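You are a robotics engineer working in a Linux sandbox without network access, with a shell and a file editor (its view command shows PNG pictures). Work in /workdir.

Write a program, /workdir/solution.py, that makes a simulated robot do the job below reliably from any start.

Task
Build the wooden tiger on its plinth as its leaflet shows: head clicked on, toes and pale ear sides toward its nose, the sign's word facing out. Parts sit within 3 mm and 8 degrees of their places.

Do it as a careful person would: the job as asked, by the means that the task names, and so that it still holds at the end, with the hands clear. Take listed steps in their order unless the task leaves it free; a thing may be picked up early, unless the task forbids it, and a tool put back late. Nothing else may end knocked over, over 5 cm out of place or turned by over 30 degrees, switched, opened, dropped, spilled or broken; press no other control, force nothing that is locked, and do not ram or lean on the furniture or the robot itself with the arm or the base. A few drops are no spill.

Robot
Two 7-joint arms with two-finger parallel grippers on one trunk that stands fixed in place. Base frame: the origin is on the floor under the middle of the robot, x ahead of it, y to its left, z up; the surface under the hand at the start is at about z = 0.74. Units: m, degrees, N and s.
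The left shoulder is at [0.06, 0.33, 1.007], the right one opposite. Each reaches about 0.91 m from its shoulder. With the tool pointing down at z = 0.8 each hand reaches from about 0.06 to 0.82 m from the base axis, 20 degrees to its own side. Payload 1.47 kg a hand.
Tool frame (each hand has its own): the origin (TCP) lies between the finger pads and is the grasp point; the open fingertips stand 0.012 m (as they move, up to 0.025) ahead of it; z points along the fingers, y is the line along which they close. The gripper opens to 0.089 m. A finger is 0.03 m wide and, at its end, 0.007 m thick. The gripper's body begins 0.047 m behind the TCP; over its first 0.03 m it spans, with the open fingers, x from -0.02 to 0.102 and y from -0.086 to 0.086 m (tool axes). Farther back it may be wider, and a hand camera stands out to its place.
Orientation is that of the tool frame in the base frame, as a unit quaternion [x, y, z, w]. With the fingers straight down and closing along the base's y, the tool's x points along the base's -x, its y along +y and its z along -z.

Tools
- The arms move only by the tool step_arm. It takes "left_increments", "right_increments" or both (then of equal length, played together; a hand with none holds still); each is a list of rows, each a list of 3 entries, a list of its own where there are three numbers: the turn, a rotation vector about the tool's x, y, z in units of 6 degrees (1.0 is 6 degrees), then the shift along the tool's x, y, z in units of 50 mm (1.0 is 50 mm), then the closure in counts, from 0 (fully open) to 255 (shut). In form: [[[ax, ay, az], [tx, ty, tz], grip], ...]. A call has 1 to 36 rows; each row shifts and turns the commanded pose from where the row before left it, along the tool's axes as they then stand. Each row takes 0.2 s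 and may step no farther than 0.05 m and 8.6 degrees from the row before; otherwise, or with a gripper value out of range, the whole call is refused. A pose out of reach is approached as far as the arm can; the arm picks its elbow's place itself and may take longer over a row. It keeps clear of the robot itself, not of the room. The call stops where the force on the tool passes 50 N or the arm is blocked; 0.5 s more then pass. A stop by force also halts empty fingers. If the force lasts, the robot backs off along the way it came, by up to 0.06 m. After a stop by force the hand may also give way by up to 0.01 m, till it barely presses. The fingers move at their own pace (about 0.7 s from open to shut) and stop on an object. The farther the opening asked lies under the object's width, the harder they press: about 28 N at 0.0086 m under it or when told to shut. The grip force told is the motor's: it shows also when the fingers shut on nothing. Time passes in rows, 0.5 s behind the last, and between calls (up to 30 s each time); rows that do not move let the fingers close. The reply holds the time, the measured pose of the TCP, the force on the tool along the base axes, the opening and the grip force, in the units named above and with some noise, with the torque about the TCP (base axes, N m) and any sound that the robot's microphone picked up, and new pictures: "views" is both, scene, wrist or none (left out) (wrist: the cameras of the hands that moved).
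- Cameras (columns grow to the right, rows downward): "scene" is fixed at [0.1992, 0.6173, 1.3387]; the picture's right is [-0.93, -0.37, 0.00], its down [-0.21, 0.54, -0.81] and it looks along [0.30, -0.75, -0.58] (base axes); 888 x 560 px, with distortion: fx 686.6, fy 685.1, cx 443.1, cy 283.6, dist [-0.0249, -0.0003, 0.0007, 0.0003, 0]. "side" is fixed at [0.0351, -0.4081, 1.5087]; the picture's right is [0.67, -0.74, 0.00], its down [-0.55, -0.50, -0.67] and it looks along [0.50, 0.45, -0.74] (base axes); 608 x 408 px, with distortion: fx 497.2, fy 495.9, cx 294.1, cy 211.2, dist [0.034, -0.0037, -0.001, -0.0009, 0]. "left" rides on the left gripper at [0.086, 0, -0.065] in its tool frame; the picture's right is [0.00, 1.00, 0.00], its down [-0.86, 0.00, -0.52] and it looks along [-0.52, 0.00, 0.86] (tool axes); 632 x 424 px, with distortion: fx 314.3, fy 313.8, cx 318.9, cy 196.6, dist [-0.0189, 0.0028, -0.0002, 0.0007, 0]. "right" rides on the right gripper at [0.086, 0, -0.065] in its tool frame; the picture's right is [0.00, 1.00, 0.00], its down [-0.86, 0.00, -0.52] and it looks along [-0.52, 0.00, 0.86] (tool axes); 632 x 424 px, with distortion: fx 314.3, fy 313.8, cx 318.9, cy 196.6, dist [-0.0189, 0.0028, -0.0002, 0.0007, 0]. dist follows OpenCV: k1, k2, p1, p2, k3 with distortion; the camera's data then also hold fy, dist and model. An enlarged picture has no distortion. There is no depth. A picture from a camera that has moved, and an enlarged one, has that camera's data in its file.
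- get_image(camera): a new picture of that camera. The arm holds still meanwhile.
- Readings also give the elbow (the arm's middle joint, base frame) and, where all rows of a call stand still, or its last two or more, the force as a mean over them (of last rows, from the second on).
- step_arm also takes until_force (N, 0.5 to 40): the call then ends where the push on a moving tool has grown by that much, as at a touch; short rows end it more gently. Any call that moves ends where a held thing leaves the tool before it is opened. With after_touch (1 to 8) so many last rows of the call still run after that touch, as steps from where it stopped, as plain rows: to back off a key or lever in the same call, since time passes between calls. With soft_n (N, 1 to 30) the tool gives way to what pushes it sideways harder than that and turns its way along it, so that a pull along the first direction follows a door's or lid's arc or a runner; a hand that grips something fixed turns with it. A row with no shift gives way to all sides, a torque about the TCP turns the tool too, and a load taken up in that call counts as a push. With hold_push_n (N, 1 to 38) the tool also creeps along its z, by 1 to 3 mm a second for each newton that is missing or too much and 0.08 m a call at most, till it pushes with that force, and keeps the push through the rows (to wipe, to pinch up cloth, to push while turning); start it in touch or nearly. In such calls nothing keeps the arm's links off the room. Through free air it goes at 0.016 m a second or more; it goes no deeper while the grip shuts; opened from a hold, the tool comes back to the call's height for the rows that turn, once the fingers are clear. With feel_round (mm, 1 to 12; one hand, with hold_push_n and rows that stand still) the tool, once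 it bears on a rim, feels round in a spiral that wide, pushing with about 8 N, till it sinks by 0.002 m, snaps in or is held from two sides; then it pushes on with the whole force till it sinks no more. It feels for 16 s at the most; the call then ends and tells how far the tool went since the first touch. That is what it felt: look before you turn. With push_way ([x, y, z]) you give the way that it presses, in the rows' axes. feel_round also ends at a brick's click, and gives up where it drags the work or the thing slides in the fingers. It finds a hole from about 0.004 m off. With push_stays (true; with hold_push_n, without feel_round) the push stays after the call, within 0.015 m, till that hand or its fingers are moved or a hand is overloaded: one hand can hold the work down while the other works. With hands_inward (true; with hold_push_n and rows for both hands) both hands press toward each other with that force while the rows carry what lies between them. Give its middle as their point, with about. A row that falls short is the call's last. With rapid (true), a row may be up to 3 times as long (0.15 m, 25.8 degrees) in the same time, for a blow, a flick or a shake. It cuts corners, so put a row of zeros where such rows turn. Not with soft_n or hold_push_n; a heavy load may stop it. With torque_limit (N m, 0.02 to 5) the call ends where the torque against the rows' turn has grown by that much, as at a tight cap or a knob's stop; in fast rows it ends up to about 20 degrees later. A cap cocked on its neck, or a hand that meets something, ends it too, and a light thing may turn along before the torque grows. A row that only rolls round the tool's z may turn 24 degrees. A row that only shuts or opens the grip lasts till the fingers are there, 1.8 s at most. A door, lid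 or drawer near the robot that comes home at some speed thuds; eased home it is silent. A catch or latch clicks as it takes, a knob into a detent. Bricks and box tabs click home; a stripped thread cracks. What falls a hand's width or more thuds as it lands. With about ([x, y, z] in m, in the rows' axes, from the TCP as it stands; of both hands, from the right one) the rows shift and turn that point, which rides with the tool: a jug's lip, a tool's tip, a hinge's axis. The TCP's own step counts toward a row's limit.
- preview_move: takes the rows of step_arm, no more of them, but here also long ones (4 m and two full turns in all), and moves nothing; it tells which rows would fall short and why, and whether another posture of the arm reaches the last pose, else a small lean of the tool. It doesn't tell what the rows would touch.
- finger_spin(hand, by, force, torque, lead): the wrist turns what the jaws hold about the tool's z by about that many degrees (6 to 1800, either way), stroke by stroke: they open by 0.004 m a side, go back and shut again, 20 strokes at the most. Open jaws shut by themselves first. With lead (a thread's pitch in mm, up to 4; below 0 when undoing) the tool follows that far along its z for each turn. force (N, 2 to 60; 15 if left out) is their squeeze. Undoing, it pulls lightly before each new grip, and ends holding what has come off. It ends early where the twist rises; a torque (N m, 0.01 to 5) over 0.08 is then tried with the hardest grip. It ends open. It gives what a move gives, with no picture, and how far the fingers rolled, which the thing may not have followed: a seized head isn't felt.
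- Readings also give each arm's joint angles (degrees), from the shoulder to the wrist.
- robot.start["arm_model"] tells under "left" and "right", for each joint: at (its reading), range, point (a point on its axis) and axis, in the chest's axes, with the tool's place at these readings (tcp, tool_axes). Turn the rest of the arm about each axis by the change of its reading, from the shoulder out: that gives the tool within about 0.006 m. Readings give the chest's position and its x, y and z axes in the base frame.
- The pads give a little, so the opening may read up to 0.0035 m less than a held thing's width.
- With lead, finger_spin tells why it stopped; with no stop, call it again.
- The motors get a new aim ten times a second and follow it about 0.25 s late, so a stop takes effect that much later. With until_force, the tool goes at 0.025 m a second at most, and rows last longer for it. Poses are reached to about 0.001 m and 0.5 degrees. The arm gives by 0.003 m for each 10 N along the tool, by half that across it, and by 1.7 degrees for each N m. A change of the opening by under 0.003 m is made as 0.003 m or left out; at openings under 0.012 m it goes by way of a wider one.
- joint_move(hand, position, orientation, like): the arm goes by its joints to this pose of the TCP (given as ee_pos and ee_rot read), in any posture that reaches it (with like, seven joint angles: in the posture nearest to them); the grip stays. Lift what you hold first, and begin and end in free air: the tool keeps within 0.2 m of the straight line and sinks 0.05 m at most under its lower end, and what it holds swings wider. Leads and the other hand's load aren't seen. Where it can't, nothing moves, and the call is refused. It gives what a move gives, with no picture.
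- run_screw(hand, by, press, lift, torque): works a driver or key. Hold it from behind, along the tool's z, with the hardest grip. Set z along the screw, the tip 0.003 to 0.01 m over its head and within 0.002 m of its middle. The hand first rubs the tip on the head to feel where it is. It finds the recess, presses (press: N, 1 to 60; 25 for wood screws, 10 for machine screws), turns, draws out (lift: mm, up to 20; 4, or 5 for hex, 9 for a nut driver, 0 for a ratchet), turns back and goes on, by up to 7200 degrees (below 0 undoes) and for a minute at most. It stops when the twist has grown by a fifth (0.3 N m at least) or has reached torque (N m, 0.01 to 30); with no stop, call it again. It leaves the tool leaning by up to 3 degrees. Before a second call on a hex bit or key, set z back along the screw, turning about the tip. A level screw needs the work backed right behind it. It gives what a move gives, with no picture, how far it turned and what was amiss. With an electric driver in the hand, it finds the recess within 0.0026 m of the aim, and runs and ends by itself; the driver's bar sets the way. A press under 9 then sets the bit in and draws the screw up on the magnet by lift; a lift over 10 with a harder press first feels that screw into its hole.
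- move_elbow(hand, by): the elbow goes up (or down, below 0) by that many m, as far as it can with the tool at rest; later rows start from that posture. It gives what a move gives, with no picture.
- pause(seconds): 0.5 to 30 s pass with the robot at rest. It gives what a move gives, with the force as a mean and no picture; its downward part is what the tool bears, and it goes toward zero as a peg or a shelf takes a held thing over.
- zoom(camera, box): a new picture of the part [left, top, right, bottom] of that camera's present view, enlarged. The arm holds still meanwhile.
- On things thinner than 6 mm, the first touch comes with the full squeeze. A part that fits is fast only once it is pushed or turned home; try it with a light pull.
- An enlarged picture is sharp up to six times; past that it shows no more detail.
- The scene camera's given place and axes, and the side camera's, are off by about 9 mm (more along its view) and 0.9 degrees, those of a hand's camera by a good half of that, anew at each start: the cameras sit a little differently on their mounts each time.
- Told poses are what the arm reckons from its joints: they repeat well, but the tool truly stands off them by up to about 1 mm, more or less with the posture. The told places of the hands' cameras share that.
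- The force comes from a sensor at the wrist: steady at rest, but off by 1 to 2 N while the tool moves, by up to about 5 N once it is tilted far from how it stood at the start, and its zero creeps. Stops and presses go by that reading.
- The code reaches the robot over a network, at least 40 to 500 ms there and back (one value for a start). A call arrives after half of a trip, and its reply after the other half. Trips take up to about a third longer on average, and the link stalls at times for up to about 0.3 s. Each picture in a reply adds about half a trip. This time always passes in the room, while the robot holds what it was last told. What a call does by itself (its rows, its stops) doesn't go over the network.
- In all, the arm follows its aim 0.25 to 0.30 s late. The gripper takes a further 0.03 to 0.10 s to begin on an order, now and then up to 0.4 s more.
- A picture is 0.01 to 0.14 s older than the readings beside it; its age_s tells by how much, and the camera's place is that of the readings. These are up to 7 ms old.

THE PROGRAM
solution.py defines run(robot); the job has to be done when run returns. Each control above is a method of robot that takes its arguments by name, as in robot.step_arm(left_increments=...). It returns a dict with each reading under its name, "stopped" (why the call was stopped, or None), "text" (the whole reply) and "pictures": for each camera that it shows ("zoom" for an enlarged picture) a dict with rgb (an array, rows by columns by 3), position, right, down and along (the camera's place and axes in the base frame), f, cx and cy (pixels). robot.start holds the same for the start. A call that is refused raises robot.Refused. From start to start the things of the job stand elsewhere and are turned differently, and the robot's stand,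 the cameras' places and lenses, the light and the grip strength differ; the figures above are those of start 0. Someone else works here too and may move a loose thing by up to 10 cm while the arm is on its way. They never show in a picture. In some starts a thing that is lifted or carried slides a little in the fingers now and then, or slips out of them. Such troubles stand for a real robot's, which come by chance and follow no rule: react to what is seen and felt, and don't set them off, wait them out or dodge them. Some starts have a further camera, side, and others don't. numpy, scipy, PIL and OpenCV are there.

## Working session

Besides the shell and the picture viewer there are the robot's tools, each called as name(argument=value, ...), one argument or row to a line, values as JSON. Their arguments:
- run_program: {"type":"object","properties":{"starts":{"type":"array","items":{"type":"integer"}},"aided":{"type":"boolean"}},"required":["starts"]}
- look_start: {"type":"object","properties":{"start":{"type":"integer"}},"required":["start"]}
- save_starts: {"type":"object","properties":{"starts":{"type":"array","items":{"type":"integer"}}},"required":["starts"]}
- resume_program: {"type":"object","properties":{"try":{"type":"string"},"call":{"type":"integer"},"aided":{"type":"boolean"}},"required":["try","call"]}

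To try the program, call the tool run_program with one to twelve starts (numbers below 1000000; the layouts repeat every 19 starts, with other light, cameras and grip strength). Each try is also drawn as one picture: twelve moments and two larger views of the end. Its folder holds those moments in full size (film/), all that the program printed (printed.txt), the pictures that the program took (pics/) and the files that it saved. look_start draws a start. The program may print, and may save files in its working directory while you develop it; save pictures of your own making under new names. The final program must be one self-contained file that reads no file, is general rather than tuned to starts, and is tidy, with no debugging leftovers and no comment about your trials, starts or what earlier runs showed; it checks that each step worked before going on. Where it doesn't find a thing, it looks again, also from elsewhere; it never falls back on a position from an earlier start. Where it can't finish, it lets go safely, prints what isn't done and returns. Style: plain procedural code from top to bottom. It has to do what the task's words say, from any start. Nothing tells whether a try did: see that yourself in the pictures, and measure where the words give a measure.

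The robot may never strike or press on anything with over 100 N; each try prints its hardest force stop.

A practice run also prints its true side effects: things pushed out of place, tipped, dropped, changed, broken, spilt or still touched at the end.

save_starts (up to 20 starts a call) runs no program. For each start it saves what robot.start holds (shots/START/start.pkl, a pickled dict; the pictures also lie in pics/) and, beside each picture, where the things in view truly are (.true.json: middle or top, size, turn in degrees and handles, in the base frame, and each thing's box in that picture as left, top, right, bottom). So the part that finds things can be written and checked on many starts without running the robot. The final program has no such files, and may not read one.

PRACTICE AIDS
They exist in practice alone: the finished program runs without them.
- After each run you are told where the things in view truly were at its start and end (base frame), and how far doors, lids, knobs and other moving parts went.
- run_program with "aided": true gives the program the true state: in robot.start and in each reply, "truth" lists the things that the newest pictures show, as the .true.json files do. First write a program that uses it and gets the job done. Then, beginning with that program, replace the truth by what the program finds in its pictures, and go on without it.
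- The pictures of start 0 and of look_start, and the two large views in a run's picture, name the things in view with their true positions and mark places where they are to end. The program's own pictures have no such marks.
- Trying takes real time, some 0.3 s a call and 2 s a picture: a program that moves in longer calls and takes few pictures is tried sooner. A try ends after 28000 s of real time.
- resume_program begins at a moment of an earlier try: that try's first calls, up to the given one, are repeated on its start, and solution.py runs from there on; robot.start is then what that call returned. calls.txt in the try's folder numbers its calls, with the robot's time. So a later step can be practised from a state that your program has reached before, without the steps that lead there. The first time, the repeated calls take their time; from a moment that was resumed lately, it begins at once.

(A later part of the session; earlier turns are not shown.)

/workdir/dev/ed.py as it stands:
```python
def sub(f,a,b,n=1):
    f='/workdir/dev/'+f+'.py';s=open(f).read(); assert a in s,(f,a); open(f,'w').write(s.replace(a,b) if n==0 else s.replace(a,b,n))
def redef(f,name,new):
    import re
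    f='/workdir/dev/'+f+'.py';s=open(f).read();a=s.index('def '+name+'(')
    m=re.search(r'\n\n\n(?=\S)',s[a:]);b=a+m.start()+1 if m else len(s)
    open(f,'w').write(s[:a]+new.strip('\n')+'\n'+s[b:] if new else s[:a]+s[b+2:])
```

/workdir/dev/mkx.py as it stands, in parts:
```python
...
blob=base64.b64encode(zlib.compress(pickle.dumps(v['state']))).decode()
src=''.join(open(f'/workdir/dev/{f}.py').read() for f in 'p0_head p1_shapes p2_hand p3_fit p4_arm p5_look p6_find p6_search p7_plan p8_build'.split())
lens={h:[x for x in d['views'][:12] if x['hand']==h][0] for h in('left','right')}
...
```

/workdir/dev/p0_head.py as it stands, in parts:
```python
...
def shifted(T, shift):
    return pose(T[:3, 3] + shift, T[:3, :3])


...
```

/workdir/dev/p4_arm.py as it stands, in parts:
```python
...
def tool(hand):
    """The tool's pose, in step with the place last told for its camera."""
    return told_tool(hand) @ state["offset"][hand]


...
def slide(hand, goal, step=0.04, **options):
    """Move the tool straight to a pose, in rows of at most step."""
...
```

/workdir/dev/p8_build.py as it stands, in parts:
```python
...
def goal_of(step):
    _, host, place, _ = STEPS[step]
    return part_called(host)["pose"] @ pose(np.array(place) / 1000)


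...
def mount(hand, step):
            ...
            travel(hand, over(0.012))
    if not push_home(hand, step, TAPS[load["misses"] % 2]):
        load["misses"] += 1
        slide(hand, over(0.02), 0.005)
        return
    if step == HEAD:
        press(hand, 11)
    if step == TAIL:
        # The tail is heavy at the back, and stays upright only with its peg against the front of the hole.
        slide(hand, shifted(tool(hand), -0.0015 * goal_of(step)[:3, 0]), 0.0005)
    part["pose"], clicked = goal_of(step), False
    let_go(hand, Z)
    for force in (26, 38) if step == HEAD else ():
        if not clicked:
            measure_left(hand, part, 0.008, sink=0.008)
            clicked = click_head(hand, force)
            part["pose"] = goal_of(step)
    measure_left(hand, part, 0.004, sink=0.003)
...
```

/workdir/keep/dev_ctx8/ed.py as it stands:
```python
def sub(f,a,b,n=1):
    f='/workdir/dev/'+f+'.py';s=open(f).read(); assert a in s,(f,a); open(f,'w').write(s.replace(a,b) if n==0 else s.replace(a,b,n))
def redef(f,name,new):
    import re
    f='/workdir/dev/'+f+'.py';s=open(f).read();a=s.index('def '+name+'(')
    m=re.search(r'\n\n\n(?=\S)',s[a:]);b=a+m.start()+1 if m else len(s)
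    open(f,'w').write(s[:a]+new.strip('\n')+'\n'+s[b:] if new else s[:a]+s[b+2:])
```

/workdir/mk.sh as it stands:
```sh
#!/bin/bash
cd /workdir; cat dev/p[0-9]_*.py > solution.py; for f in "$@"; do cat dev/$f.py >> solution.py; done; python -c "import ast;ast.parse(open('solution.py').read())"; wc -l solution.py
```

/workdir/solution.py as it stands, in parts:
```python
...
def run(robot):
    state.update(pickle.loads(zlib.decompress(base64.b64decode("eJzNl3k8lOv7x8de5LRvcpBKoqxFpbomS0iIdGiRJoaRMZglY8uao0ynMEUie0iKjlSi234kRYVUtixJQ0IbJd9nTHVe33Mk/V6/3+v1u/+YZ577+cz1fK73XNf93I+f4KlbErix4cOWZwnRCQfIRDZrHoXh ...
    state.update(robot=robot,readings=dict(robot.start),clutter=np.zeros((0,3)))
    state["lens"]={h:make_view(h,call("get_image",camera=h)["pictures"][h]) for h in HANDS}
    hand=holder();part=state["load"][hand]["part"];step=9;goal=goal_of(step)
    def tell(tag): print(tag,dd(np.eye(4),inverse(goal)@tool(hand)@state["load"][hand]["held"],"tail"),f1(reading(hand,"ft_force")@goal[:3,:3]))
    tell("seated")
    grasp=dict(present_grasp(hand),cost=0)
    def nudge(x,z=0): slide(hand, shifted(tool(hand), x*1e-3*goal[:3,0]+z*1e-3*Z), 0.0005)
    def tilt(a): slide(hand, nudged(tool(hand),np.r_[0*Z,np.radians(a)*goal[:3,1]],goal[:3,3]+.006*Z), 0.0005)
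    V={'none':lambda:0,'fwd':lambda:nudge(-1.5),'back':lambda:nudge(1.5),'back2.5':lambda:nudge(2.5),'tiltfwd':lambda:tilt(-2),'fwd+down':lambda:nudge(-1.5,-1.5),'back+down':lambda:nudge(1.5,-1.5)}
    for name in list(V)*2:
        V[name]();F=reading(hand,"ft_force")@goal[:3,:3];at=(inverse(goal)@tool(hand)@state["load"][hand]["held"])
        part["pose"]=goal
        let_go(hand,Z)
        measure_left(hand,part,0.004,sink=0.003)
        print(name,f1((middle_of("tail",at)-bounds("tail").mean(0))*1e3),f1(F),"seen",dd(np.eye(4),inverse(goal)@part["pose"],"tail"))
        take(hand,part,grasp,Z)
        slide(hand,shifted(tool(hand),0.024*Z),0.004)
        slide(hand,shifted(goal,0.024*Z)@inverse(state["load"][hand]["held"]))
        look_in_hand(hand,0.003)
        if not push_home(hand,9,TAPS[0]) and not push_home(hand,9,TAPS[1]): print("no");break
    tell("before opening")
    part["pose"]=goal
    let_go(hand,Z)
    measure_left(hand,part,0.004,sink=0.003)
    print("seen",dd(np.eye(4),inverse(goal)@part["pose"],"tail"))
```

resume_program(
  try="033_start164",
  call=353,
)

```text
start 164: the program ran to its end; ended at 1088 s after 387 calls; force stops 0; side effects: none; picture: runs/036_start164/film.png
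truly, at the start (base frame, m): tiger plinth middle [0.464, 0.014, 0.751], turned 121.0 degrees; front leg middle [0.295, 0.208, 0.774], turned 67.0 degrees; front leg middle [0.453, 0.168, 0.774], turned 171.0 degrees; hind leg middle [0.357, -0.156, 0.774], turned 32.0 degrees; hind leg middle [0.392, 0.188, 0.774], turned 39.0 degrees; tiger body middle [0.485, 0.274, 0.779], turned -75.0 degrees; neck ruff middle [0.295, 0.126, 0.747], turned 162.0 degrees; tiger ear middle [0.48, -0.145, 0.763], turned -82.0 degrees; tiger ear middle [0.487, -0.195, 0.763], turned -82.0 degrees; tiger tail middle [0.276, -0.2, 0.748], turned 118.0 degrees; name sign middle [0.435, -0.207, 0.761], turned -82.0 degrees; tiger head middle [0.272, -0.03, 0.763], turned 129.0 degrees; long rose stem middle [0.506, -0.388, 0.832], turned -90.0 degrees; short rose stem middle [0.445, -0.39, 0.812], turned -90.0 degrees; leaf sprig middle [0.385, -0.39, 0.795], turned -90.0 degrees; parts stand middle [0.463, -0.203, 0.748], turned -82.0 degrees
truly, at the end (base frame, m): tiger plinth middle [0.464, 0.014, 0.751], turned 121.0 degrees; front leg middle [0.495, -0.033, 0.788], turned 120.0 degrees; hind leg middle [0.416, 0.034, 0.788], turned 121.0 degrees; hind leg middle [0.445, 0.051, 0.788], turned 121.0 degrees; tiger body middle [0.451, 0.007, 0.851], turned 121.0 degrees; neck ruff middle [0.476, -0.033, 0.871], turned -35.0 degrees; tiger ear middle [0.487, -0.023, 0.931], turned 121.0 degrees; tiger ear middle [0.461, -0.039, 0.931], turned 121.0 degrees; tiger tail middle [0.418, 0.064, 0.896], turned 121.0 degrees; name sign middle [0.435, -0.207, 0.761], turned -82.0 degrees; tiger head middle [0.48, -0.04, 0.902], turned 121.0 degrees; tiger leaflet middle [0.691,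 0.022, 0.873], turned -89.0 degrees; parts stand middle [0.463, -0.203, 0.748], turned -82.0 degrees
seated (0.6 -0.4 1.5)(0.0 0.4 -0.1) (0.4 0.7 0.7)
none (0.6 -0.4 1.5) (0.4 0.7 0.7) seen (2.9 -0.3 1.0)(0.1 2.8 0.4)
fwd (0.9 0.2 0.2) (5.3 0.1 3.4) seen (1.6 0.2 1.5)(0.4 3.4 -0.2)
back (0.6 -0.2 1.1) (-0.5 -0.1 0.4) seen (2.5 0.6 1.0)(-0.0 2.9 -0.6)
back2.5 (1.6 -0.2 0.7) (-0.7 0.3 0.4) seen (2.2 -0.1 1.6)(0.0 3.4 -1.0)
tiltfwd (-0.2 0.3 1.6) (-0.1 0.6 0.6) seen (2.7 0.2 1.5)(0.2 3.4 -0.6)
fwd+down (0.1 0.5 1.4) (1.8 0.5 3.9) seen (0.3 0.4 1.9)(-0.2 0.4 -0.7)
back+down (1.8 0.4 0.5) (-1.3 0.2 2.4) seen (3.0 0.7 1.3)(-0.0 3.4 0.0)
none (0.0 0.1 1.2) (1.5 -0.1 0.6) seen (0.3 0.5 1.9)(0.2 0.6 1.1)
fwd (-0.6 0.2 1.9) (2.6 0.1 0.4) seen (2.0 0.3 1.1)(-0.1 3.5 -0.1)
back (-0.3 -0.1 1.0) (-0.3 0.7 0.3) seen (2.3 -0.3 1.3)(0.1 3.4 -0.6)
back2.5 (2.9 0.0 1.2) (-1.4 -0.2 0.0) seen (3.1 0.4 1.5)(0.1 3.4 1.0)
tiltfwd (-1.2 -0.2 1.6) (0.7 0.2 0.4) seen (2.0 0.1 0.0)(-0.1 2.6 -0.4)
fwd+down (0.2 0.8 1.4) (2.1 0.6 3.7) seen (1.1 1.4 2.1)(-0.1 1.1 -0.9)
back+down (1.3 1.9 0.8) (-1.4 -0.6 2.4) seen (3.3 1.9 1.2)(0.1 3.4 0.5)
before opening (1.4 0.2 0.8)(-0.1 0.2 0.3) (0.8 0.1 0.9)
seen (2.8 0.8 1.7)(-0.0 2.6 0.7)
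```

```bash
cd /workdir; export OMP_NUM_THREADS=1 OPENBLAS_NUM_THREADS=1
sed -i "s/^    V=.*/    V={'a':lambda:nudge(-1.5,-1.5),'b':lambda:nudge(-1.5,-3),'c':lambda:nudge(-.7,-3),'d':lambda:nudge(-2.2,-2.2)}/; s/list(V)\*2/list(V)*4/" /tmp/body.txt
python dev/mkx.py 033_start164 353 "$(cat /tmp/body.txt)"
```

```text
(no output)
```

resume_program(
  try="033_start164",
  call=353,
)

```text
start 164: the program crashed; ended at 1248 s after 502 calls; force stops 0; side effects: none; picture: runs/037_start164/film.png
truly, at the start (base frame, m): tiger plinth middle [0.464, 0.014, 0.751], turned 121.0 degrees; front leg middle [0.295, 0.208, 0.774], turned 67.0 degrees; front leg middle [0.453, 0.168, 0.774], turned 171.0 degrees; hind leg middle [0.357, -0.156, 0.774], turned 32.0 degrees; hind leg middle [0.392, 0.188, 0.774], turned 39.0 degrees; tiger body middle [0.485, 0.274, 0.779], turned -75.0 degrees; neck ruff middle [0.295, 0.126, 0.747], turned 162.0 degrees; tiger ear middle [0.48, -0.145, 0.763], turned -82.0 degrees; tiger ear middle [0.487, -0.195, 0.763], turned -82.0 degrees; tiger tail middle [0.276, -0.2, 0.748], turned 118.0 degrees; name sign middle [0.435, -0.207, 0.761], turned -82.0 degrees; tiger head middle [0.272, -0.03, 0.763], turned 129.0 degrees; long rose stem middle [0.506, -0.388, 0.832], turned -90.0 degrees; short rose stem middle [0.445, -0.39, 0.812], turned -90.0 degrees; leaf sprig middle [0.385, -0.39, 0.795], turned -90.0 degrees; parts stand middle [0.463, -0.203, 0.748], turned -82.0 degrees
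truly, at the end (base frame, m): tiger plinth middle [0.465, 0.014, 0.751], turned 121.0 degrees; front leg middle [0.495, -0.033, 0.788], turned 120.0 degrees; hind leg middle [0.416, 0.034, 0.788], turned 120.0 degrees; hind leg middle [0.446, 0.051, 0.788], turned 121.0 degrees; tiger body middle [0.452, 0.008, 0.851], turned 120.0 degrees; neck ruff middle [0.476, -0.033, 0.871], turned -35.0 degrees; tiger ear middle [0.487, -0.022, 0.931], turned 120.0 degrees; tiger ear middle [0.461, -0.038, 0.931], turned 120.0 degrees; tiger tail middle [0.276, 0.236, 0.748], turned -4.0 degrees; name sign middle [0.435, -0.207, 0.761], turned -82.0 degrees; tiger head middle [0.48, -0.04, 0.902], turned 120.0 degrees; tiger leaflet middle [0.691, 0.022, 0.873], turned -89.0 degrees; parts stand middle [0.463, -0.203, 0.748], turned -82.0 degrees
seated (0.6 -0.4 1.5)(0.0 0.4 -0.1) (0.4 0.7 0.7)
a (0.0 -0.4 1.4) (1.2 0.1 3.7) seen (1.7 -0.2 2.0)(-0.1 1.6 0.1)
b (0.2 -0.4 0.9) (2.5 0.7 4.6) seen (0.6 0.5 1.7)(0.0 0.4 0.2)
c (-0.4 0.3 1.1) (2.2 0.4 5.1) seen (0.6 0.3 1.8)(-0.1 0.7 -0.0)
d (0.2 0.5 0.9) (3.2 -0.4 3.2) seen (0.2 0.7 1.8)(0.1 0.6 0.3)
a (-0.0 0.5 1.1) (2.0 0.7 4.0) seen (0.3 0.9 2.1)(0.1 0.5 0.7)
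b (-0.8 -0.2 1.2) (2.5 1.0 5.0) seen (0.2 0.4 1.8)(-0.0 0.5 0.2)
c (0.1 -0.5 1.2) (1.0 1.1 4.8) seen (2.3 -0.3 1.4)(-0.1 3.4 -1.0)
d (0.5 0.0 1.0) (1.4 -0.2 3.6) seen (2.6 -0.1 1.2)(0.0 2.4 0.2)
a (0.3 0.7 -0.0) (2.4 1.5 4.1) seen (1.0 1.0 2.0)(-0.0 0.8 0.7)
b (0.2 0.4 1.2) (2.4 0.8 5.2) seen (1.4 0.4 2.2)(0.1 1.3 0.9)
c (0.3 -0.2 0.9) (0.3 1.8 5.5) seen (2.7 0.0 1.3)(-0.0 3.3 0.2)
d (-0.4 0.1 1.0) (3.5 0.0 3.5) seen (0.8 0.5 2.2)(-0.0 1.1 0.0)
a (0.4 1.4 1.0) (2.2 -0.0 3.9) seen (1.8 1.2 1.9)(0.2 2.3 0.1)
b (0.3 0.8 0.8) (1.8 0.2 5.0) seen (2.8 1.2 1.8)(-0.0 3.4 1.0)
no
before opening (1.3 -0.6 9.9)(0.1 -0.1 0.2) (1.0 -0.5 1.5)
Traceback (most recent call last):
  File "solution.py", line 2285, in run
    measure_left(hand,part,0.004,sink=0.003)
    ~~~~~~~~~~~~^^^^^^^^^^^^^^^^^^^^^^^^^^^^
  File "solution.py", line 1865, in measure_left
    part["pose"] = measure(part, [view], reach, **options)
                   ~~~~~~~^^^^^^^^^^^^^^^^^^^^^^^^^^^^^^^^
  File "solution.py", line 1012, in measure
    raise Mishap(f"the {part['kind']} is not where it was")
<run_path>.Mishap: the tail is not where it was
```

```bash
cd /workdir/dev; export OMP_NUM_THREADS=1 OPENBLAS_NUM_THREADS=1; PYTHONPATH=. python - <<'EOF'
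from ed import *
sub('p8_build','''        # The tail is heavy at the back, and stays upright only with its peg against the front of the hole.
        slide(hand, shifted(tool(hand), -0.0015 * goal_of(step)[:3, 0]), 0.0005)''','''        # The tail is heavy at the back, and stays upright if it is let go pressed down and to the front of its hole.
        slide(hand, shifted(tool(hand), goal_of(step)[:3, :3] @ (-0.0025, 0, -0.0025)), 0.0007)''')
EOF
cd ..; grep -n "TAIL" -A2 dev/p8_build.py; grep -n "def table_colour\|over\[2\]\|spare" dev/p6_find.py dev/p8_build.py | cut -c1-150; ./mk.sh log
```

```text
266:    if step == TAIL:
267-        # The tail is heavy at the back, and stays upright if it is let go pressed down and to the front of its hole.
268-        slide(hand, shifted(tool(hand), goal_of(step)[:3, :3] @ (-0.0025, 0, -0.0025)), 0.0007)
dev/p6_find.py:28:def table_colour(view, free):
dev/p6_find.py:47:        bare = (np.abs(warmth) < 0.07) & (np.abs(green - blue) < 0.14) & (light > -0.55) & (light < 0.22) & ~over[2]
dev/p6_find.py:52:            "white": (np.abs(warmth) < 0.09) & (light > 0.25) | over[2],
dev/p6_find.py:268:def find_standing(groups, volumes, spare):
dev/p6_find.py:269:    """Find missing parts that stand on the table as they came, trying some spare places too.
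dev/p6_find.py:275:            for place in likely_places(kinds, volumes)[:len(missing(kinds)) + spare]:
dev/p8_build.py:161:    return slant(grasp, goal) < 52 and station(STEPS[step][0], goal, spare=0.005)(hand, grasp) < np.inf
dev/p8_build.py:371:def find_base(base, volumes, spare):
dev/p8_build.py:375:    find_standing([[base["kind"]]], volumes, spare)
dev/p8_build.py:391:        volumes, spare = colour_volumes(views), 3 + 4 * variant
dev/p8_build.py:393:            find_base(part_called(kind), volumes, spare)
dev/p8_build.py:401:        find_standing(SEARCH_ORDER, volumes, spare)
2390 solution.py
```

run_program(
  starts=[161,165,166,167,168,169],
)

```text
start 161: the program ran to its end; ended at 716 s after 392 calls; force stops 0; side effects: none; picture: runs/038_start161/film.png
truly, at the start (base frame, m): tiger plinth middle [0.438, 0.012, 0.751], turned -90.0 degrees; front leg middle [0.393, 0.175, 0.774], turned -105.0 degrees; front leg middle [0.333, 0.005, 0.774], turned -83.0 degrees; hind leg middle [0.3, 0.235, 0.774], turned -1.0 degrees; hind leg middle [0.54, 0.035, 0.774], turned -143.0 degrees; tiger body middle [0.482, 0.256, 0.779], turned -6.0 degrees; neck ruff middle [0.623, -0.203, 0.747], turned -86.0 degrees; tiger ear middle [0.521, -0.156, 0.763], turned -82.0 degrees; tiger ear middle [0.527, -0.206, 0.763], turned -82.0 degrees; tiger tail middle [0.548, -0.054, 0.748], turned -18.0 degrees; name sign middle [0.475, -0.218, 0.761], turned -82.0 degrees; tiger head middle [0.32, -0.088, 0.763], turned -76.0 degrees; long rose stem middle [0.556, -0.388, 0.832], turned -90.0 degrees; short rose stem middle [0.495, -0.39, 0.812], turned -90.0 degrees; leaf sprig middle [0.435, -0.39, 0.795], turned -90.0 degrees;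 parts stand middle [0.503, -0.214, 0.748], turned -82.0 degrees
truly, at the end (base frame, m): tiger plinth middle [0.439, 0.013, 0.751], turned -90.0 degrees; front leg middle [0.437, 0.069, 0.788], turned -90.0 degrees; front leg middle [0.471, 0.069, 0.788], turned -90.0 degrees; hind leg middle [0.437, -0.028, 0.788], turned -90.0 degrees; hind leg middle [0.471, -0.029, 0.788], turned -90.0 degrees; tiger body middle [0.455, 0.013, 0.851], turned -90.0 degrees; neck ruff middle [0.455, 0.062, 0.871], turned -87.0 degrees; tiger ear middle [0.44, 0.058, 0.931], turned -89.0 degrees; tiger ear middle [0.47, 0.058, 0.931], turned -89.0 degrees; tiger tail middle [0.454, -0.052, 0.896], turned -90.0 degrees; name sign middle [0.398, 0.012, 0.771], turned -89.0 degrees; tiger head middle [0.455, 0.068, 0.902], turned -89.0 degrees; leaf sprig middle [0.375, -0.39, 0.795], turned -90.0 degrees; leaf sprig middle [0.435, -0.45, 0.795], turned -90.0 degrees; leaf sprig middle [0.435, -0.39, 0.795], turned -90.0 degrees; short rose stem middle [0.495, -0.45, 0.812], turned -90.0 degrees
[392] The tiger is built.
built 11 calls 392 cpu 141 MB 360

start 165: the program ran to its end; ended at 843 s after 400 calls; force stops 0; side effects: none; picture: runs/038_start165/film.png
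truly, at the start (base frame, m): tiger plinth middle [0.371, 0.107, 0.751], turned -45.0 degrees; front leg middle [0.537, 0.139, 0.774], turned -16.0 degrees; front leg middle [0.402, 0.28, 0.774], turned -40.0 degrees; hind leg middle [0.617, 0.236, 0.774], turned -120.0 degrees; hind leg middle [0.327, 0.41, 0.774], turned 77.0 degrees; tiger body middle [0.526, 0.312, 0.779], turned 83.0 degrees; neck ruff middle [0.33, -0.108, 0.747], turned -68.0 degrees; tiger ear middle [0.51, -0.091, 0.763], turned -114.0 degrees; tiger ear middle [0.49, -0.137, 0.763], turned -114.0 degrees; tiger tail middle [0.668, -0.215, 0.747], turned 157.0 degrees; name sign middle [0.44, -0.12, 0.761], turned -114.0 degrees; tiger head middle [0.571, 0.047, 0.763], turned 76.0 degrees; long rose stem middle [0.555, -0.288, 0.832], turned -90.0 degrees; short rose stem middle [0.495, -0.29, 0.812], turned -90.0 degrees; long rose stem middle [0.556, -0.348, 0.832], turned -90.0 degrees; leaf sprig middle [0.435, -0.29, 0.795], turned -90.0 degrees
truly, at the end (base frame, m): tiger plinth middle [0.371, 0.107, 0.751], turned -45.0 degrees; front leg middle [0.355, 0.17, 0.788], turned -45.0 degrees; front leg middle [0.33, 0.145, 0.788], turned -45.0 degrees; hind leg middle [0.423, 0.1, 0.788], turned -45.0 degrees; hind leg middle [0.399, 0.076, 0.788], turned -45.0 degrees; tiger body middle [0.382, 0.117, 0.851], turned -45.0 degrees; neck ruff middle [0.349, 0.151, 0.871], turned -85.0 degrees; tiger ear middle [0.341, 0.138, 0.931], turned -45.0 degrees; tiger ear middle [0.363, 0.159, 0.931], turned -44.0 degrees; tiger tail middle [0.428, 0.072, 0.896], turned -46.0 degrees; name sign middle [0.343, 0.079, 0.771], turned -45.0 degrees; tiger head middle [0.344, 0.156, 0.902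], turned -45.0 degrees; moss block middle [0.335, -0.54, 0.758], turned -90.0 degrees; leaf sprig middle [0.435, -0.35, 0.795], turned -90.0 degrees; leaf sprig middle [0.375, -0.29, 0.795], turned -90.0 degrees; short rose stem middle [0.495, -0.35, 0.812], turned -90.0 degrees
truly, parts that move: light switch rocker turns from -7 (shut) to 7 (open) degrees: 7 at the start, 7 to 7 on the way, 7 at the end
[400] The tiger is built.
built 11 calls 400 cpu 151 MB 359

start 166: the program ran to its end; ended at 719 s after 447 calls; force stops 0; side effects: none; picture: runs/038_start166/film.png
truly, at the start (base frame, m): tiger plinth middle [0.542, 0.181, 0.751], turned -84.0 degrees; front leg middle [0.33, 0.074, 0.774], turned -143.0 degrees; front leg middle [0.443, 0.037, 0.774], turned 172.0 degrees; hind leg middle [0.552, 0.395, 0.774], turned -151.0 degrees; hind leg middle [0.36, 0.242, 0.774], turned 139.0 degrees; tiger body middle [0.437, 0.378, 0.779], turned -110.0 degrees; neck ruff middle [0.302, -0.171, 0.747], turned -119.0 degrees; tiger ear middle [0.593, 0.008, 0.763], turned -110.0 degrees; tiger ear middle [0.577, -0.039, 0.763], turned -110.0 degrees; tiger tail middle [0.425, 0.22, 0.748], turned -1.0 degrees; name sign middle [0.525, -0.026, 0.761], turned -110.0 degrees; tiger head middle [0.387, -0.073, 0.763], turned 147.0 degrees; leaf sprig middle [0.375, -0.24, 0.795], turned -90.0 degrees; leaf sprig middle [0.435, -0.24, 0.795], turned -90.0 degrees; long rose stem middle [0.555, -0.238, 0.832], turned -90.0 degrees; short rose stem middle [0.495, -0.24, 0.812], turned -90.0 degrees
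truly, at the end (base frame, m): tiger plinth middle [0.543, 0.181, 0.751], turned -84.0 degrees; front leg middle [0.535, 0.237, 0.788], turned -84.0 degrees; front leg middle [0.569, 0.24, 0.788], turned -84.0 degrees; hind leg middle [0.58, 0.144, 0.788], turned -84.0 degrees; hind leg middle [0.546, 0.14, 0.788], turned -84.0 degrees; tiger body middle [0.559, 0.184, 0.851], turned -84.0 degrees; neck ruff middle [0.554, 0.232, 0.871], turned -124.0 degrees; tiger ear middle [0.539, 0.225, 0.931], turned -83.0 degrees; tiger ear middle [0.57, 0.229, 0.931], turned -84.0 degrees; tiger tail middle [0.566, 0.12, 0.896], turned -84.0 degrees; name sign middle [0.502, 0.177, 0.771], turned -84.0 degrees; tiger head middle [0.553, 0.238, 0.902], turned -84.0 degrees; moss block middle [0.335, -0.49, 0.758], turned -90.0 degrees; leaf sprig middle [0.435, -0.3, 0.795], turned -90.0 degrees; long planter middle [0.46, -0.49, 0.771], turned -90.0 degrees; leaf sprig middle [0.375, -0.24, 0.795], turned -90.0 degrees
truly, parts that move: light switch rocker turns from -7 (shut) to 7 (open) degrees: 7 at the start, 7 to 7 on the way, 7 at the end
[447] The tiger is built.
built 11 calls 447 cpu 141 MB 359

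start 167: the program ran to its end; ended at 1543 s after 747 calls; force stops 0; side effects: none; picture: runs/038_start167/film.png
truly, at the start (base frame, m): tiger plinth middle [0.531, 0.064, 0.751], turned -40.0 degrees; front leg middle [0.362, 0.098, 0.774], turned 17.0 degrees; front leg middle [0.407, 0.324, 0.774], turned 77.0 degrees; hind leg middle [0.414, 0.232, 0.774], turned 153.0 degrees; hind leg middle [0.489, 0.33, 0.774], turned 28.0 degrees; tiger body middle [0.617, 0.28, 0.779], turned -111.0 degrees; neck ruff middle [0.459, -0.144, 0.747], turned -37.0 degrees; tiger ear middle [0.638, -0.096, 0.763], turned -95.0 degrees; tiger ear middle [0.633, -0.145, 0.763], turned -95.0 degrees; tiger tail middle [0.495, -0.239, 0.747], turned 16.0 degrees; name sign middle [0.58, -0.146, 0.761], turned -95.0 degrees; tiger head middle [0.372, -0.19, 0.763], turned 82.0 degrees; leaf sprig middle [0.425, -0.34, 0.795], turned -90.0 degrees; leaf sprig middle [0.485, -0.34, 0.795], turned -90.0 degrees; short rose stem middle [0.545, -0.34, 0.812], turned -90.0 degrees; long rose stem middle [0.605, -0.338, 0.832], turned -90.0 degrees
truly, at the end (base frame, m): tiger plinth middle [0.531, 0.064, 0.751], turned -40.0 degrees; front leg middle [0.509, 0.125, 0.788], turned -40.0 degrees; front leg middle [0.487, 0.098, 0.788], turned -40.0 degrees; hind leg middle [0.561, 0.036, 0.788], turned -40.0 degrees; hind leg middle [0.584, 0.062, 0.788], turned -40.0 degrees; tiger body middle [0.54, 0.076, 0.851], turned -40.0 degrees; neck ruff middle [0.504, 0.108, 0.871], turned -145.0 degrees; tiger ear middle [0.516, 0.117, 0.931], turned -41.0 degrees; tiger ear middle [0.497, 0.093, 0.931], turned -43.0 degrees; tiger tail middle [0.591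, 0.033, 0.896], turned -40.0 degrees; name sign middle [0.506, 0.033, 0.771], turned -40.0 degrees; tiger head middle [0.498, 0.112, 0.902], turned -40.0 degrees; leaf sprig middle [0.425, -0.34, 0.795], turned -90.0 degrees; leaf sprig middle [0.485, -0.4, 0.795], turned -90.0 degrees; moss block middle [0.385, -0.59, 0.758], turned -90.0 degrees; leaf sprig middle [0.485, -0.34, 0.795], turned -90.0 degrees
[335] Taking stock, since the left arm cannot reach where it has to go.
[371] Taking stock, since the left arm cannot reach where it has to go.
[407] Taking stock, since the left arm cannot reach where it has to go.
[443] Taking stock, since the left arm cannot reach where it has to go.
[480] Taking stock, since the left arm cannot reach where it has to go.
[519] Taking stock, since the left arm cannot reach where it has to go.
[558] Taking stock, since the left arm cannot reach where it has to go.
[598] Taking stock, since the left arm cannot reach where it has to go.
[637] Taking stock, since the left arm cannot reach where it has to go.
[744] The tiger is built.
built 11 calls 744 cpu 294 MB 395

start 168: the program ran to its end; ended at 851 s after 451 calls; force stops 0; side effects: none; picture: runs/038_start168/film.png
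truly, at the start (base frame, m): tiger plinth middle [0.509, 0.084, 0.751], turned -1.0 degrees; front leg middle [0.367, 0.295, 0.774], turned 54.0 degrees; front leg middle [0.454, 0.265, 0.774], turned 59.0 degrees; hind leg middle [0.393, 0.225, 0.774], turned 68.0 degrees; hind leg middle [0.375, 0.394, 0.774], turned 72.0 degrees; tiger body middle [0.566, 0.297, 0.779], turned -122.0 degrees; neck ruff middle [0.608, -0.041, 0.747], turned -21.0 degrees; tiger ear middle [0.517, -0.069, 0.763], turned -89.0 degrees; tiger ear middle [0.517, -0.119, 0.763], turned -89.0 degrees; tiger tail middle [0.589, -0.21, 0.747], turned -108.0 degrees; name sign middle [0.464, -0.125, 0.761], turned -89.0 degrees; tiger head middle [0.321, -0.148, 0.763], turned 126.0 degrees; long rose stem middle [0.555, -0.289, 0.832], turned -90.0 degrees; short rose stem middle [0.495, -0.29, 0.812], turned -90.0 degrees; leaf sprig middle [0.435, -0.29, 0.795], turned -90.0 degrees; parts stand middle [0.492, -0.124, 0.748], turned -89.0 degrees
truly, at the end (base frame, m): tiger plinth middle [0.509, 0.084, 0.751], turned -1.0 degrees; front leg middle [0.454, 0.083, 0.788], turned -1.0 degrees; front leg middle [0.454, 0.117, 0.788], turned -1.0 degrees; hind leg middle [0.551, 0.116, 0.788], turned -1.0 degrees; hind leg middle [0.551, 0.081, 0.788], turned -1.0 degrees; tiger body middle [0.51, 0.098, 0.851], turned -1.0 degrees; neck ruff middle [0.462, 0.099, 0.871], turned -160.0 degrees; tiger ear middle [0.466, 0.114, 0.931], turned 0.0 degrees; tiger ear middle [0.466, 0.084, 0.931], turned 0.0 degrees; tiger tail middle [0.574, 0.098, 0.896], turned -1.0 degrees; name sign middle [0.508, 0.044, 0.771], turned -1.0 degrees; tiger head middle [0.455, 0.099, 0.902], turned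 -1.0 degrees; moss block middle [0.335, -0.54, 0.758], turned -90.0 degrees; leaf sprig middle [0.435, -0.35, 0.795], turned -90.0 degrees; leaf sprig middle [0.375, -0.29, 0.795], turned -90.0 degrees; short rose stem middle [0.495, -0.35, 0.812], turned -90.0 degrees
truly, parts that move: light switch rocker turns from -7 (shut) to 7 (open) degrees: 7 at the start, 7 to 7 on the way, 7 at the end
[202] Taking stock, since the ruff is not where it was.
[451] The tiger is built.
built 11 calls 451 cpu 229 MB 374

start 169: the program ran to its end; ended at 955 s after 506 calls; force stops 0; side effects: none; picture: runs/038_start169/film.png
truly, at the start (base frame, m): tiger plinth middle [0.495, 0.06, 0.751], turned -90.0 degrees; front leg middle [0.465, 0.218, 0.774], turned -179.0 degrees; front leg middle [0.635, 0.11, 0.774], turned -110.0 degrees; hind leg middle [0.353, 0.195, 0.774], turned -76.0 degrees; hind leg middle [0.349, 0.119, 0.774], turned 6.0 degrees; tiger body middle [0.604, 0.264, 0.779], turned 77.0 degrees; neck ruff middle [0.423, -0.201, 0.747], turned 63.0 degrees; tiger ear middle [0.625, -0.133, 0.763], turned -84.0 degrees; tiger ear middle [0.63, -0.183, 0.763], turned -84.0 degrees; tiger tail middle [0.62, -0.012, 0.747], turned -119.0 degrees; name sign middle [0.578, -0.193, 0.761], turned -84.0 degrees; tiger head middle [0.38, 0.038, 0.763], turned -115.0 degrees; leaf sprig middle [0.425, -0.34, 0.795], turned -90.0 degrees; leaf sprig middle [0.485, -0.34, 0.795], turned -90.0 degrees; short rose stem middle [0.545, -0.34, 0.812], turned -90.0 degrees; long rose stem middle [0.605, -0.338, 0.832], turned -90.0 degrees
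truly, at the end (base frame, m): tiger plinth middle [0.495, 0.06, 0.751], turned -90.0 degrees; front leg middle [0.528, 0.117, 0.788], turned -90.0 degrees; front leg middle [0.493, 0.116, 0.788], turned -90.0 degrees; hind leg middle [0.493, 0.019, 0.788], turned -90.0 degrees; hind leg middle [0.528, 0.019, 0.788], turned -90.0 degrees; tiger body middle [0.511, 0.061, 0.851], turned -90.0 degrees; neck ruff middle [0.511, 0.11, 0.871], turned 174.0 degrees; tiger ear middle [0.526, 0.105, 0.931], turned -90.0 degrees; tiger ear middle [0.495, 0.105, 0.931], turned -88.0 degrees; tiger tail middle [0.511, -0.004, 0.896], turned -90.0 degrees; name sign middle [0.456, 0.06, 0.771], turned -90.0 degrees; tiger head middle [0.511, 0.116, 0.902], turned -90.0 degrees; leaf sprig middle [0.425, -0.34, 0.795], turned -90.0 degrees; leaf sprig middle [0.485, -0.4, 0.795], turned -90.0 degrees; moss block middle [0.385, -0.59, 0.758], turned -90.0 degrees; leaf sprig middle [0.485, -0.34, 0.795], turned -90.0 degrees
[291] Taking stock, since the ear slipped out of the fingers.
[356] Taking stock, since the ear does not sit in its place.
[506] The tiger is built.
built 11 calls 506 cpu 188 MB 357
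```

```bash
cd /workdir; for s in 161 165 166 167 168 169; do grep -h -E "MOUNTED 9" runs/038_start$s/log.txt | cut -c1-120; done; grep -v -E "confirm|  measure|in hand|low way" runs/038_start167/log.txt | sed -n '/MOUNTED 8/,$p' | cut -c1-170 | head -60; cat dev/p7_plan.py | sed -n '/^def station/,$p'
```

```text
[351 644s] MOUNTED 9 tail (0.7 -0.6 0.1)(0.4 1.3 0.4)
[359 749s] MOUNTED 9 tail (0.7 0.3 2.5)(0.0 0.7 0.2)
[409 653s] MOUNTED 9 tail (-0.6 0.2 0.3)(0.2 0.1 -0.2)
[701 1459s] MOUNTED 9 tail (1.6 -0.1 1.7)(-0.3 2.6 1.8)
[403 746s] MOUNTED 9 tail (-0.6 0.3 -0.2)(-0.0 0.2 -1.0)
[464 871s] MOUNTED 9 tail (-0.7 0.4 -0.1)(-0.1 1.0 0.5)
[320 594s] MOUNTED 8 ear (-0.3 0.1 -0.1)(-0.4 -0.2 -2.4)
[320 594s]   plan tail 5.2 cpu 14
[320 594s] take right tail (4 21 13) slant 2 cost 0.5
[328 620s]   gap 16.1 of 15.9
[330 622s] PASS right
[334 636s] take left tail (17 0 81) slant 47 cost 0.0
[335 639s] PRINT Taking stock, since the left arm cannot reach where it has to go.
[367 702s] PASS right
[370 714s] take left tail (17 0 81) slant 48 cost 0.0
[371 717s] PRINT Taking stock, since the left arm cannot reach where it has to go.
[403 782s] PASS right
[406 797s] take left tail (17 0 81) slant 48 cost 0.0
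[407 799s] PRINT Taking stock, since the left arm cannot reach where it has to go.
[439 860s] PASS right
[442 872s] take left tail (17 0 81) slant 48 cost 0.0
[443 875s] PRINT Taking stock, since the left arm cannot reach where it has to go.
[465 920s] REFUSED joint_move {'hand': 'right', 'position': [0.6247043623151299, -0.024672381997198477, 0.975766567556442], 'like': [32.98251543302993, 53.35203544154192,
[476 944s] PASS right
[479 955s] take left tail (17 0 81) slant 48 cost 0.0
[480 957s] PRINT Taking stock, since the left arm cannot reach where it has to go.
[514 1026s] PASS right
[518 1044s] take left tail (17 0 81) slant 48 cost 0.0
[519 1047s] PRINT Taking stock, since the left arm cannot reach where it has to go.
[553 1116s] PASS right
[557 1132s] take left tail (17 0 81) slant 48 cost 0.0
[558 1134s] PRINT Taking stock, since the left arm cannot reach where it has to go.
[592 1209s] PASS right
[594 1223s] REFUSED joint_move {'hand': 'right', 'position': [0.3677216556404518, -0.039439487819379185, 0.8303867139493774], 'like': [29.080733117480502, 3.0339063170359
[597 1228s] take left tail (17 0 81) slant 48 cost 0.0
[598 1231s] PRINT Taking stock, since the left arm cannot reach where it has to go.
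[631 1299s] PASS right
[633 1313s] REFUSED joint_move {'hand': 'right', 'position': [0.36770001548022063, -0.03946663760799574, 0.8306543771762191], 'like': [29.039759084777625, 3.0526601900975
[636 1317s] take left tail (17 0 81) slant 48 cost 0.0
[637 1320s] PRINT Taking stock, since the left arm cannot reach where it has to go.
[669 1394s] PASS right
[672 1405s] take left tail (17 0 81) slant 49 cost 0.0
[680 1419s]   gap 12.0 of 12.0
[682 1423s]   passed True
[693 1442s] push tail home (593.9 29.3 932.6)
[696 1451s]     l {'until_f': 4} rel (0.4 -0.6 2.3) F (0.3 0.7 0.6) (-0.07 0.06 -0.03) gap 0.012 TOUCH 
[697 1454s]     l {'until_f': 8} rel (1.2 -1.3 1.9) F (0.2 0.7 1.3) (-0.12 0.04 -0.03) gap 0.012 TOUCH 
[697 1454s]   pushed tail (1.2 -1.3 1.9)(0.1 -0.1 -0.0)
[701 1459s] MOUNTED 9 tail (1.6 -0.1 1.7)(-0.3 2.6 1.8)
[701 1459s]   plan sign 3.5 cpu 5
[703 1470s] take right sign (0 -4 40) slant 15 cost 0.4
[712 1488s]   gap 70.1 of 70.0
[722 1505s] push sign home (504.1 30.1 792.5)
[727 1514s]     r {'until_f': 4} rel (-0.6 0.1 6.7) F (-0.7 -0.1 0.1) (-0.06 -0.03 -0.01) gap 0.0701 TOUCH 
[730 1520s]     r {'until_f': 4} rel (0.2 -0.9 -0.5) F (-0.5 0.4 0.6) (-0.08 -0.05 -0.05) gap 0.0701 TOUCH 
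[730 1520s]   pushed sign (0.2 -0.9 -0.5)(0.2 -0.1 0.1)
[736 1530s] MOUNTED 10 sign (-0.8 0.0 0.1)(-1.5 0.4 0.1)
[744 1543s] PRINT The tiger is built.
def station(kind, T, without=None, spare=0.03):
    """A function that gives the cost of a hand's grasp on a part that rests at T."""
    points, T = obstacles(without), lifted_out(kind, T)
    near = points[np.linalg.norm(points - middle_of(kind, T), axis=1) < 0.3]
    far, known = thinned(points, 0.02), {}

    def cost(hand, grasp):
        if id(grasp) not in known:
            known[id(grasp)] = crowding(kind, grasp, T, Z, near)
        return known[id(grasp)] + (known[id(grasp)] < np.inf and strain(hand, T @ grasp["tool"], Z, far, spare))
    return cost


def upright_grasps(kind, T, hands):
    """(cost, (hand, grasp)) pairs for the grasps that come from above on a part at T."""
    return [(grasp["cost"] + (angle / 25) ** 1.5 + 0.1 * (T[1, 3] * side_of(hand) < 0), (hand, grasp))
            for grasp in grasps(kind) if (angle := slant(grasp, T)) < 48 for hand in hands]


def varied_grasps(kind, T, hand, cost):
    """The few best (cost, (hand, grasp)) pairs for each place at which a part at T can be pinched."""
    options = upright_grasps(kind, T, [hand])
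    groups = [[pair for pair in options if pair[1][1]["pinch"] == pinch] for pinch in range(len(PINCHES[kind]))]
    count = max(8, 70 // len(groups))
    return [pair for group in groups for pair in cheapest(group, lambda option: cost(*option), count)]


def passing_cost(kind, given, taken):
    """Cost of two hands holding a part at once, of the one coming and of the other going."""
    aloft, cost = pose(2 * Z), 0.0
    for moving, staying in ((taken, given), (given, taken)):
        if "skin" not in staying:
            staying["skin"] = apply(aloft @ staying["tool"], skin(finger_shape(staying["width"]) + PALM, 0.004))
        cost += crowding(kind, moving, aloft, -moving["tool"][:3, 2], staying["skin"])
        if cost == np.inf:
            break
    return cost


def meeting(kind, giver, given, taken):
    """The best (cost, pose) at which a part can pass from one hand to the other, or None."""
    first, second = given["tool"][:3], taken["tool"][:3]
    across = unit(first[:, 2] - second[:, 2])
    along = first[:, 2] + second[:, 2] - 0.1 * (first[:, 0] + second[:, 0])
    along = unit(along - across * (along @ across) + 1e-6 * np.cross(across, first[:, 1] + first[:, 0]))
    inward = -side_of(giver) * Y
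    level = np.c_[-Z, inward, np.cross(-Z, inward)] @ np.c_[along, across, np.cross(along, across)].T
    points, options = thinned(obstacles(), 0.012), []
    for x, y, z, yaw, tilt in grid((0.36, 0.46), (-0.12, 0, 0.12), (0.1, 0.17, 0.27), (-25, 0, 25), (-70, -35, 0, 30)):
        R = about(Z, yaw) @ about(Y, tilt) @ level
        T = pose((x, y, state["table"] + z) - R @ bounds(kind).mean(0), R)
        options.append((abs(y) * 2 + z * 3 + abs(yaw) / 80 + abs(tilt) / 100, T))

    def further(T):
        cost, balls = 0.0, []
        for hand, grasp in ((giver, given), (other(giver), taken)):
            G = T @ grasp["tool"]
            solids = PALM + finger_shape(grasp["opening"])
            if min(clearance(solids, shifted(G, -back * G[:3, 2]), points) for back in (0, STAND_OFF)) < 0.035:
                return np.inf
            cost += strain(hand, G, -G[:3, 2], points)
            if cost == np.inf:
                return cost
            balls.append(arm_balls(hand, posture(hand, G)))
        return cost if cKDTree(balls[0]).query(balls[1])[0].min() > 0.16 else np.inf
    return next(iter(cheapest(options, further)), None)


def plan_passing(kind, givers, goal):
    """The best way to bring a part to its goal by way of the other hand, from (cost, (hand, grasp)) pairs.

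    Gives the cost, the giving hand, its grasp, the other hand's grasp and the pose where they meet, or None.
    """
    at_goal, options = station(kind, goal), []
    for hand in {hand for _, (hand, _) in givers}:
        takers = varied_grasps(kind, goal, other(hand), at_goal)
        options += [(cost + more, (hand, given, taken))
                    for cost, (giver, given) in givers for more, (_, taken) in takers
                    if giver == hand and given["tool"][:3, 2] @ taken["tool"][:3, 2] < 0.4]
    plans = []
    for cost, (hand, given, taken) in cheapest(options, lambda option: passing_cost(kind, *option[1:]), 4):
        place = meeting(kind, hand, given, taken)
        if place:
            plans.append((cost + place[0], hand, given, taken, place[1]))
    return min(plans, key=lambda plan: plan[0], default=None)


def plan_transfer(part, goal):
    """The cost, the hand and the grasp with which a part is best taken up for its goal, or None.

    It goes there directly or by way of the other hand. Failing that, or with no goal, it is only moved.
    """
    kind, T = part["kind"], part["pose"]
    at_rest, plans = station(kind, T, part), []
    if goal is not None:
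        at_goal = station(kind, goal, part)
        direct = [(cost + (slant(grasp, goal) / 25) ** 1.5, (hand, grasp))
                  for cost, (hand, grasp) in upright_grasps(kind, T, HANDS)
                  if slant(grasp, T) < 40 and slant(grasp, goal) < 48]
        best = cheapest(direct, lambda option: (cost := at_goal(*option)) + (cost < np.inf and at_rest(*option)))
        plans = [(cost, *option) for cost, option in best]
    if not plans or plans[0][0] > 9:
        givers = [pair for hand in HANDS for pair in varied_grasps(kind, T, hand, at_rest)]
        plans += [(cost + 14, *option) for cost, option in givers]
        passing = goal is not None and plan_passing(kind, givers, goal)
        if passing:
            plans.append((passing[0] + 4, *passing[1:3]))
    return min(plans, key=lambda plan: plan[0], default=None)


def plan_setting_down(hand, grasp, kind):
    """A pose on a free piece of the table at which a held part can be left, or None."""
    points, reach = obstacles(), size_of(kind) / 2
    spots = state["bare"][::3]
    room = cKDTree(points[:, :2]).query(spots[:, :2])[0] - reach
    costs = 60 * np.maximum(0, 0.06 - room) + 3 * np.linalg.norm(spots[:, :2] - (0.45, 0.15 * side_of(hand)), axis=1)
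    as_held = pose(axes=Rotation.align_vectors([-Z], [grasp["tool"][:3, 2]])[0].as_matrix())
    as_held = shifted(as_held, -apply(as_held, corners(SHAPES[kind]))[:, 2].min() * Z)
    options = [(costs[k] + (slant(grasp, rest) / 25) ** 1.5 + 4 * (rest is as_held),
                pose(spots[k], about(Z, yaw)) @ rest)
               for rest in rest_poses(kind) + [as_held] if slant(grasp, rest) < 50
               for k in np.argsort(costs)[:60] if room[k] > 0.01 for yaw in range(0, 360, 45)]
    solids, points = PALM + finger_shape(grasp["opening"]), thinned(points)

    def further(T):
        room = min(clearance(solids, shifted(T @ grasp["tool"], lift * Z), points) for lift in (0.012, STAND_OFF))
        return np.inf if room < 0.008 else strain(hand, T @ grasp["tool"], Z, points)
    return next((T for _, T in cheapest(options, further)), None)
```

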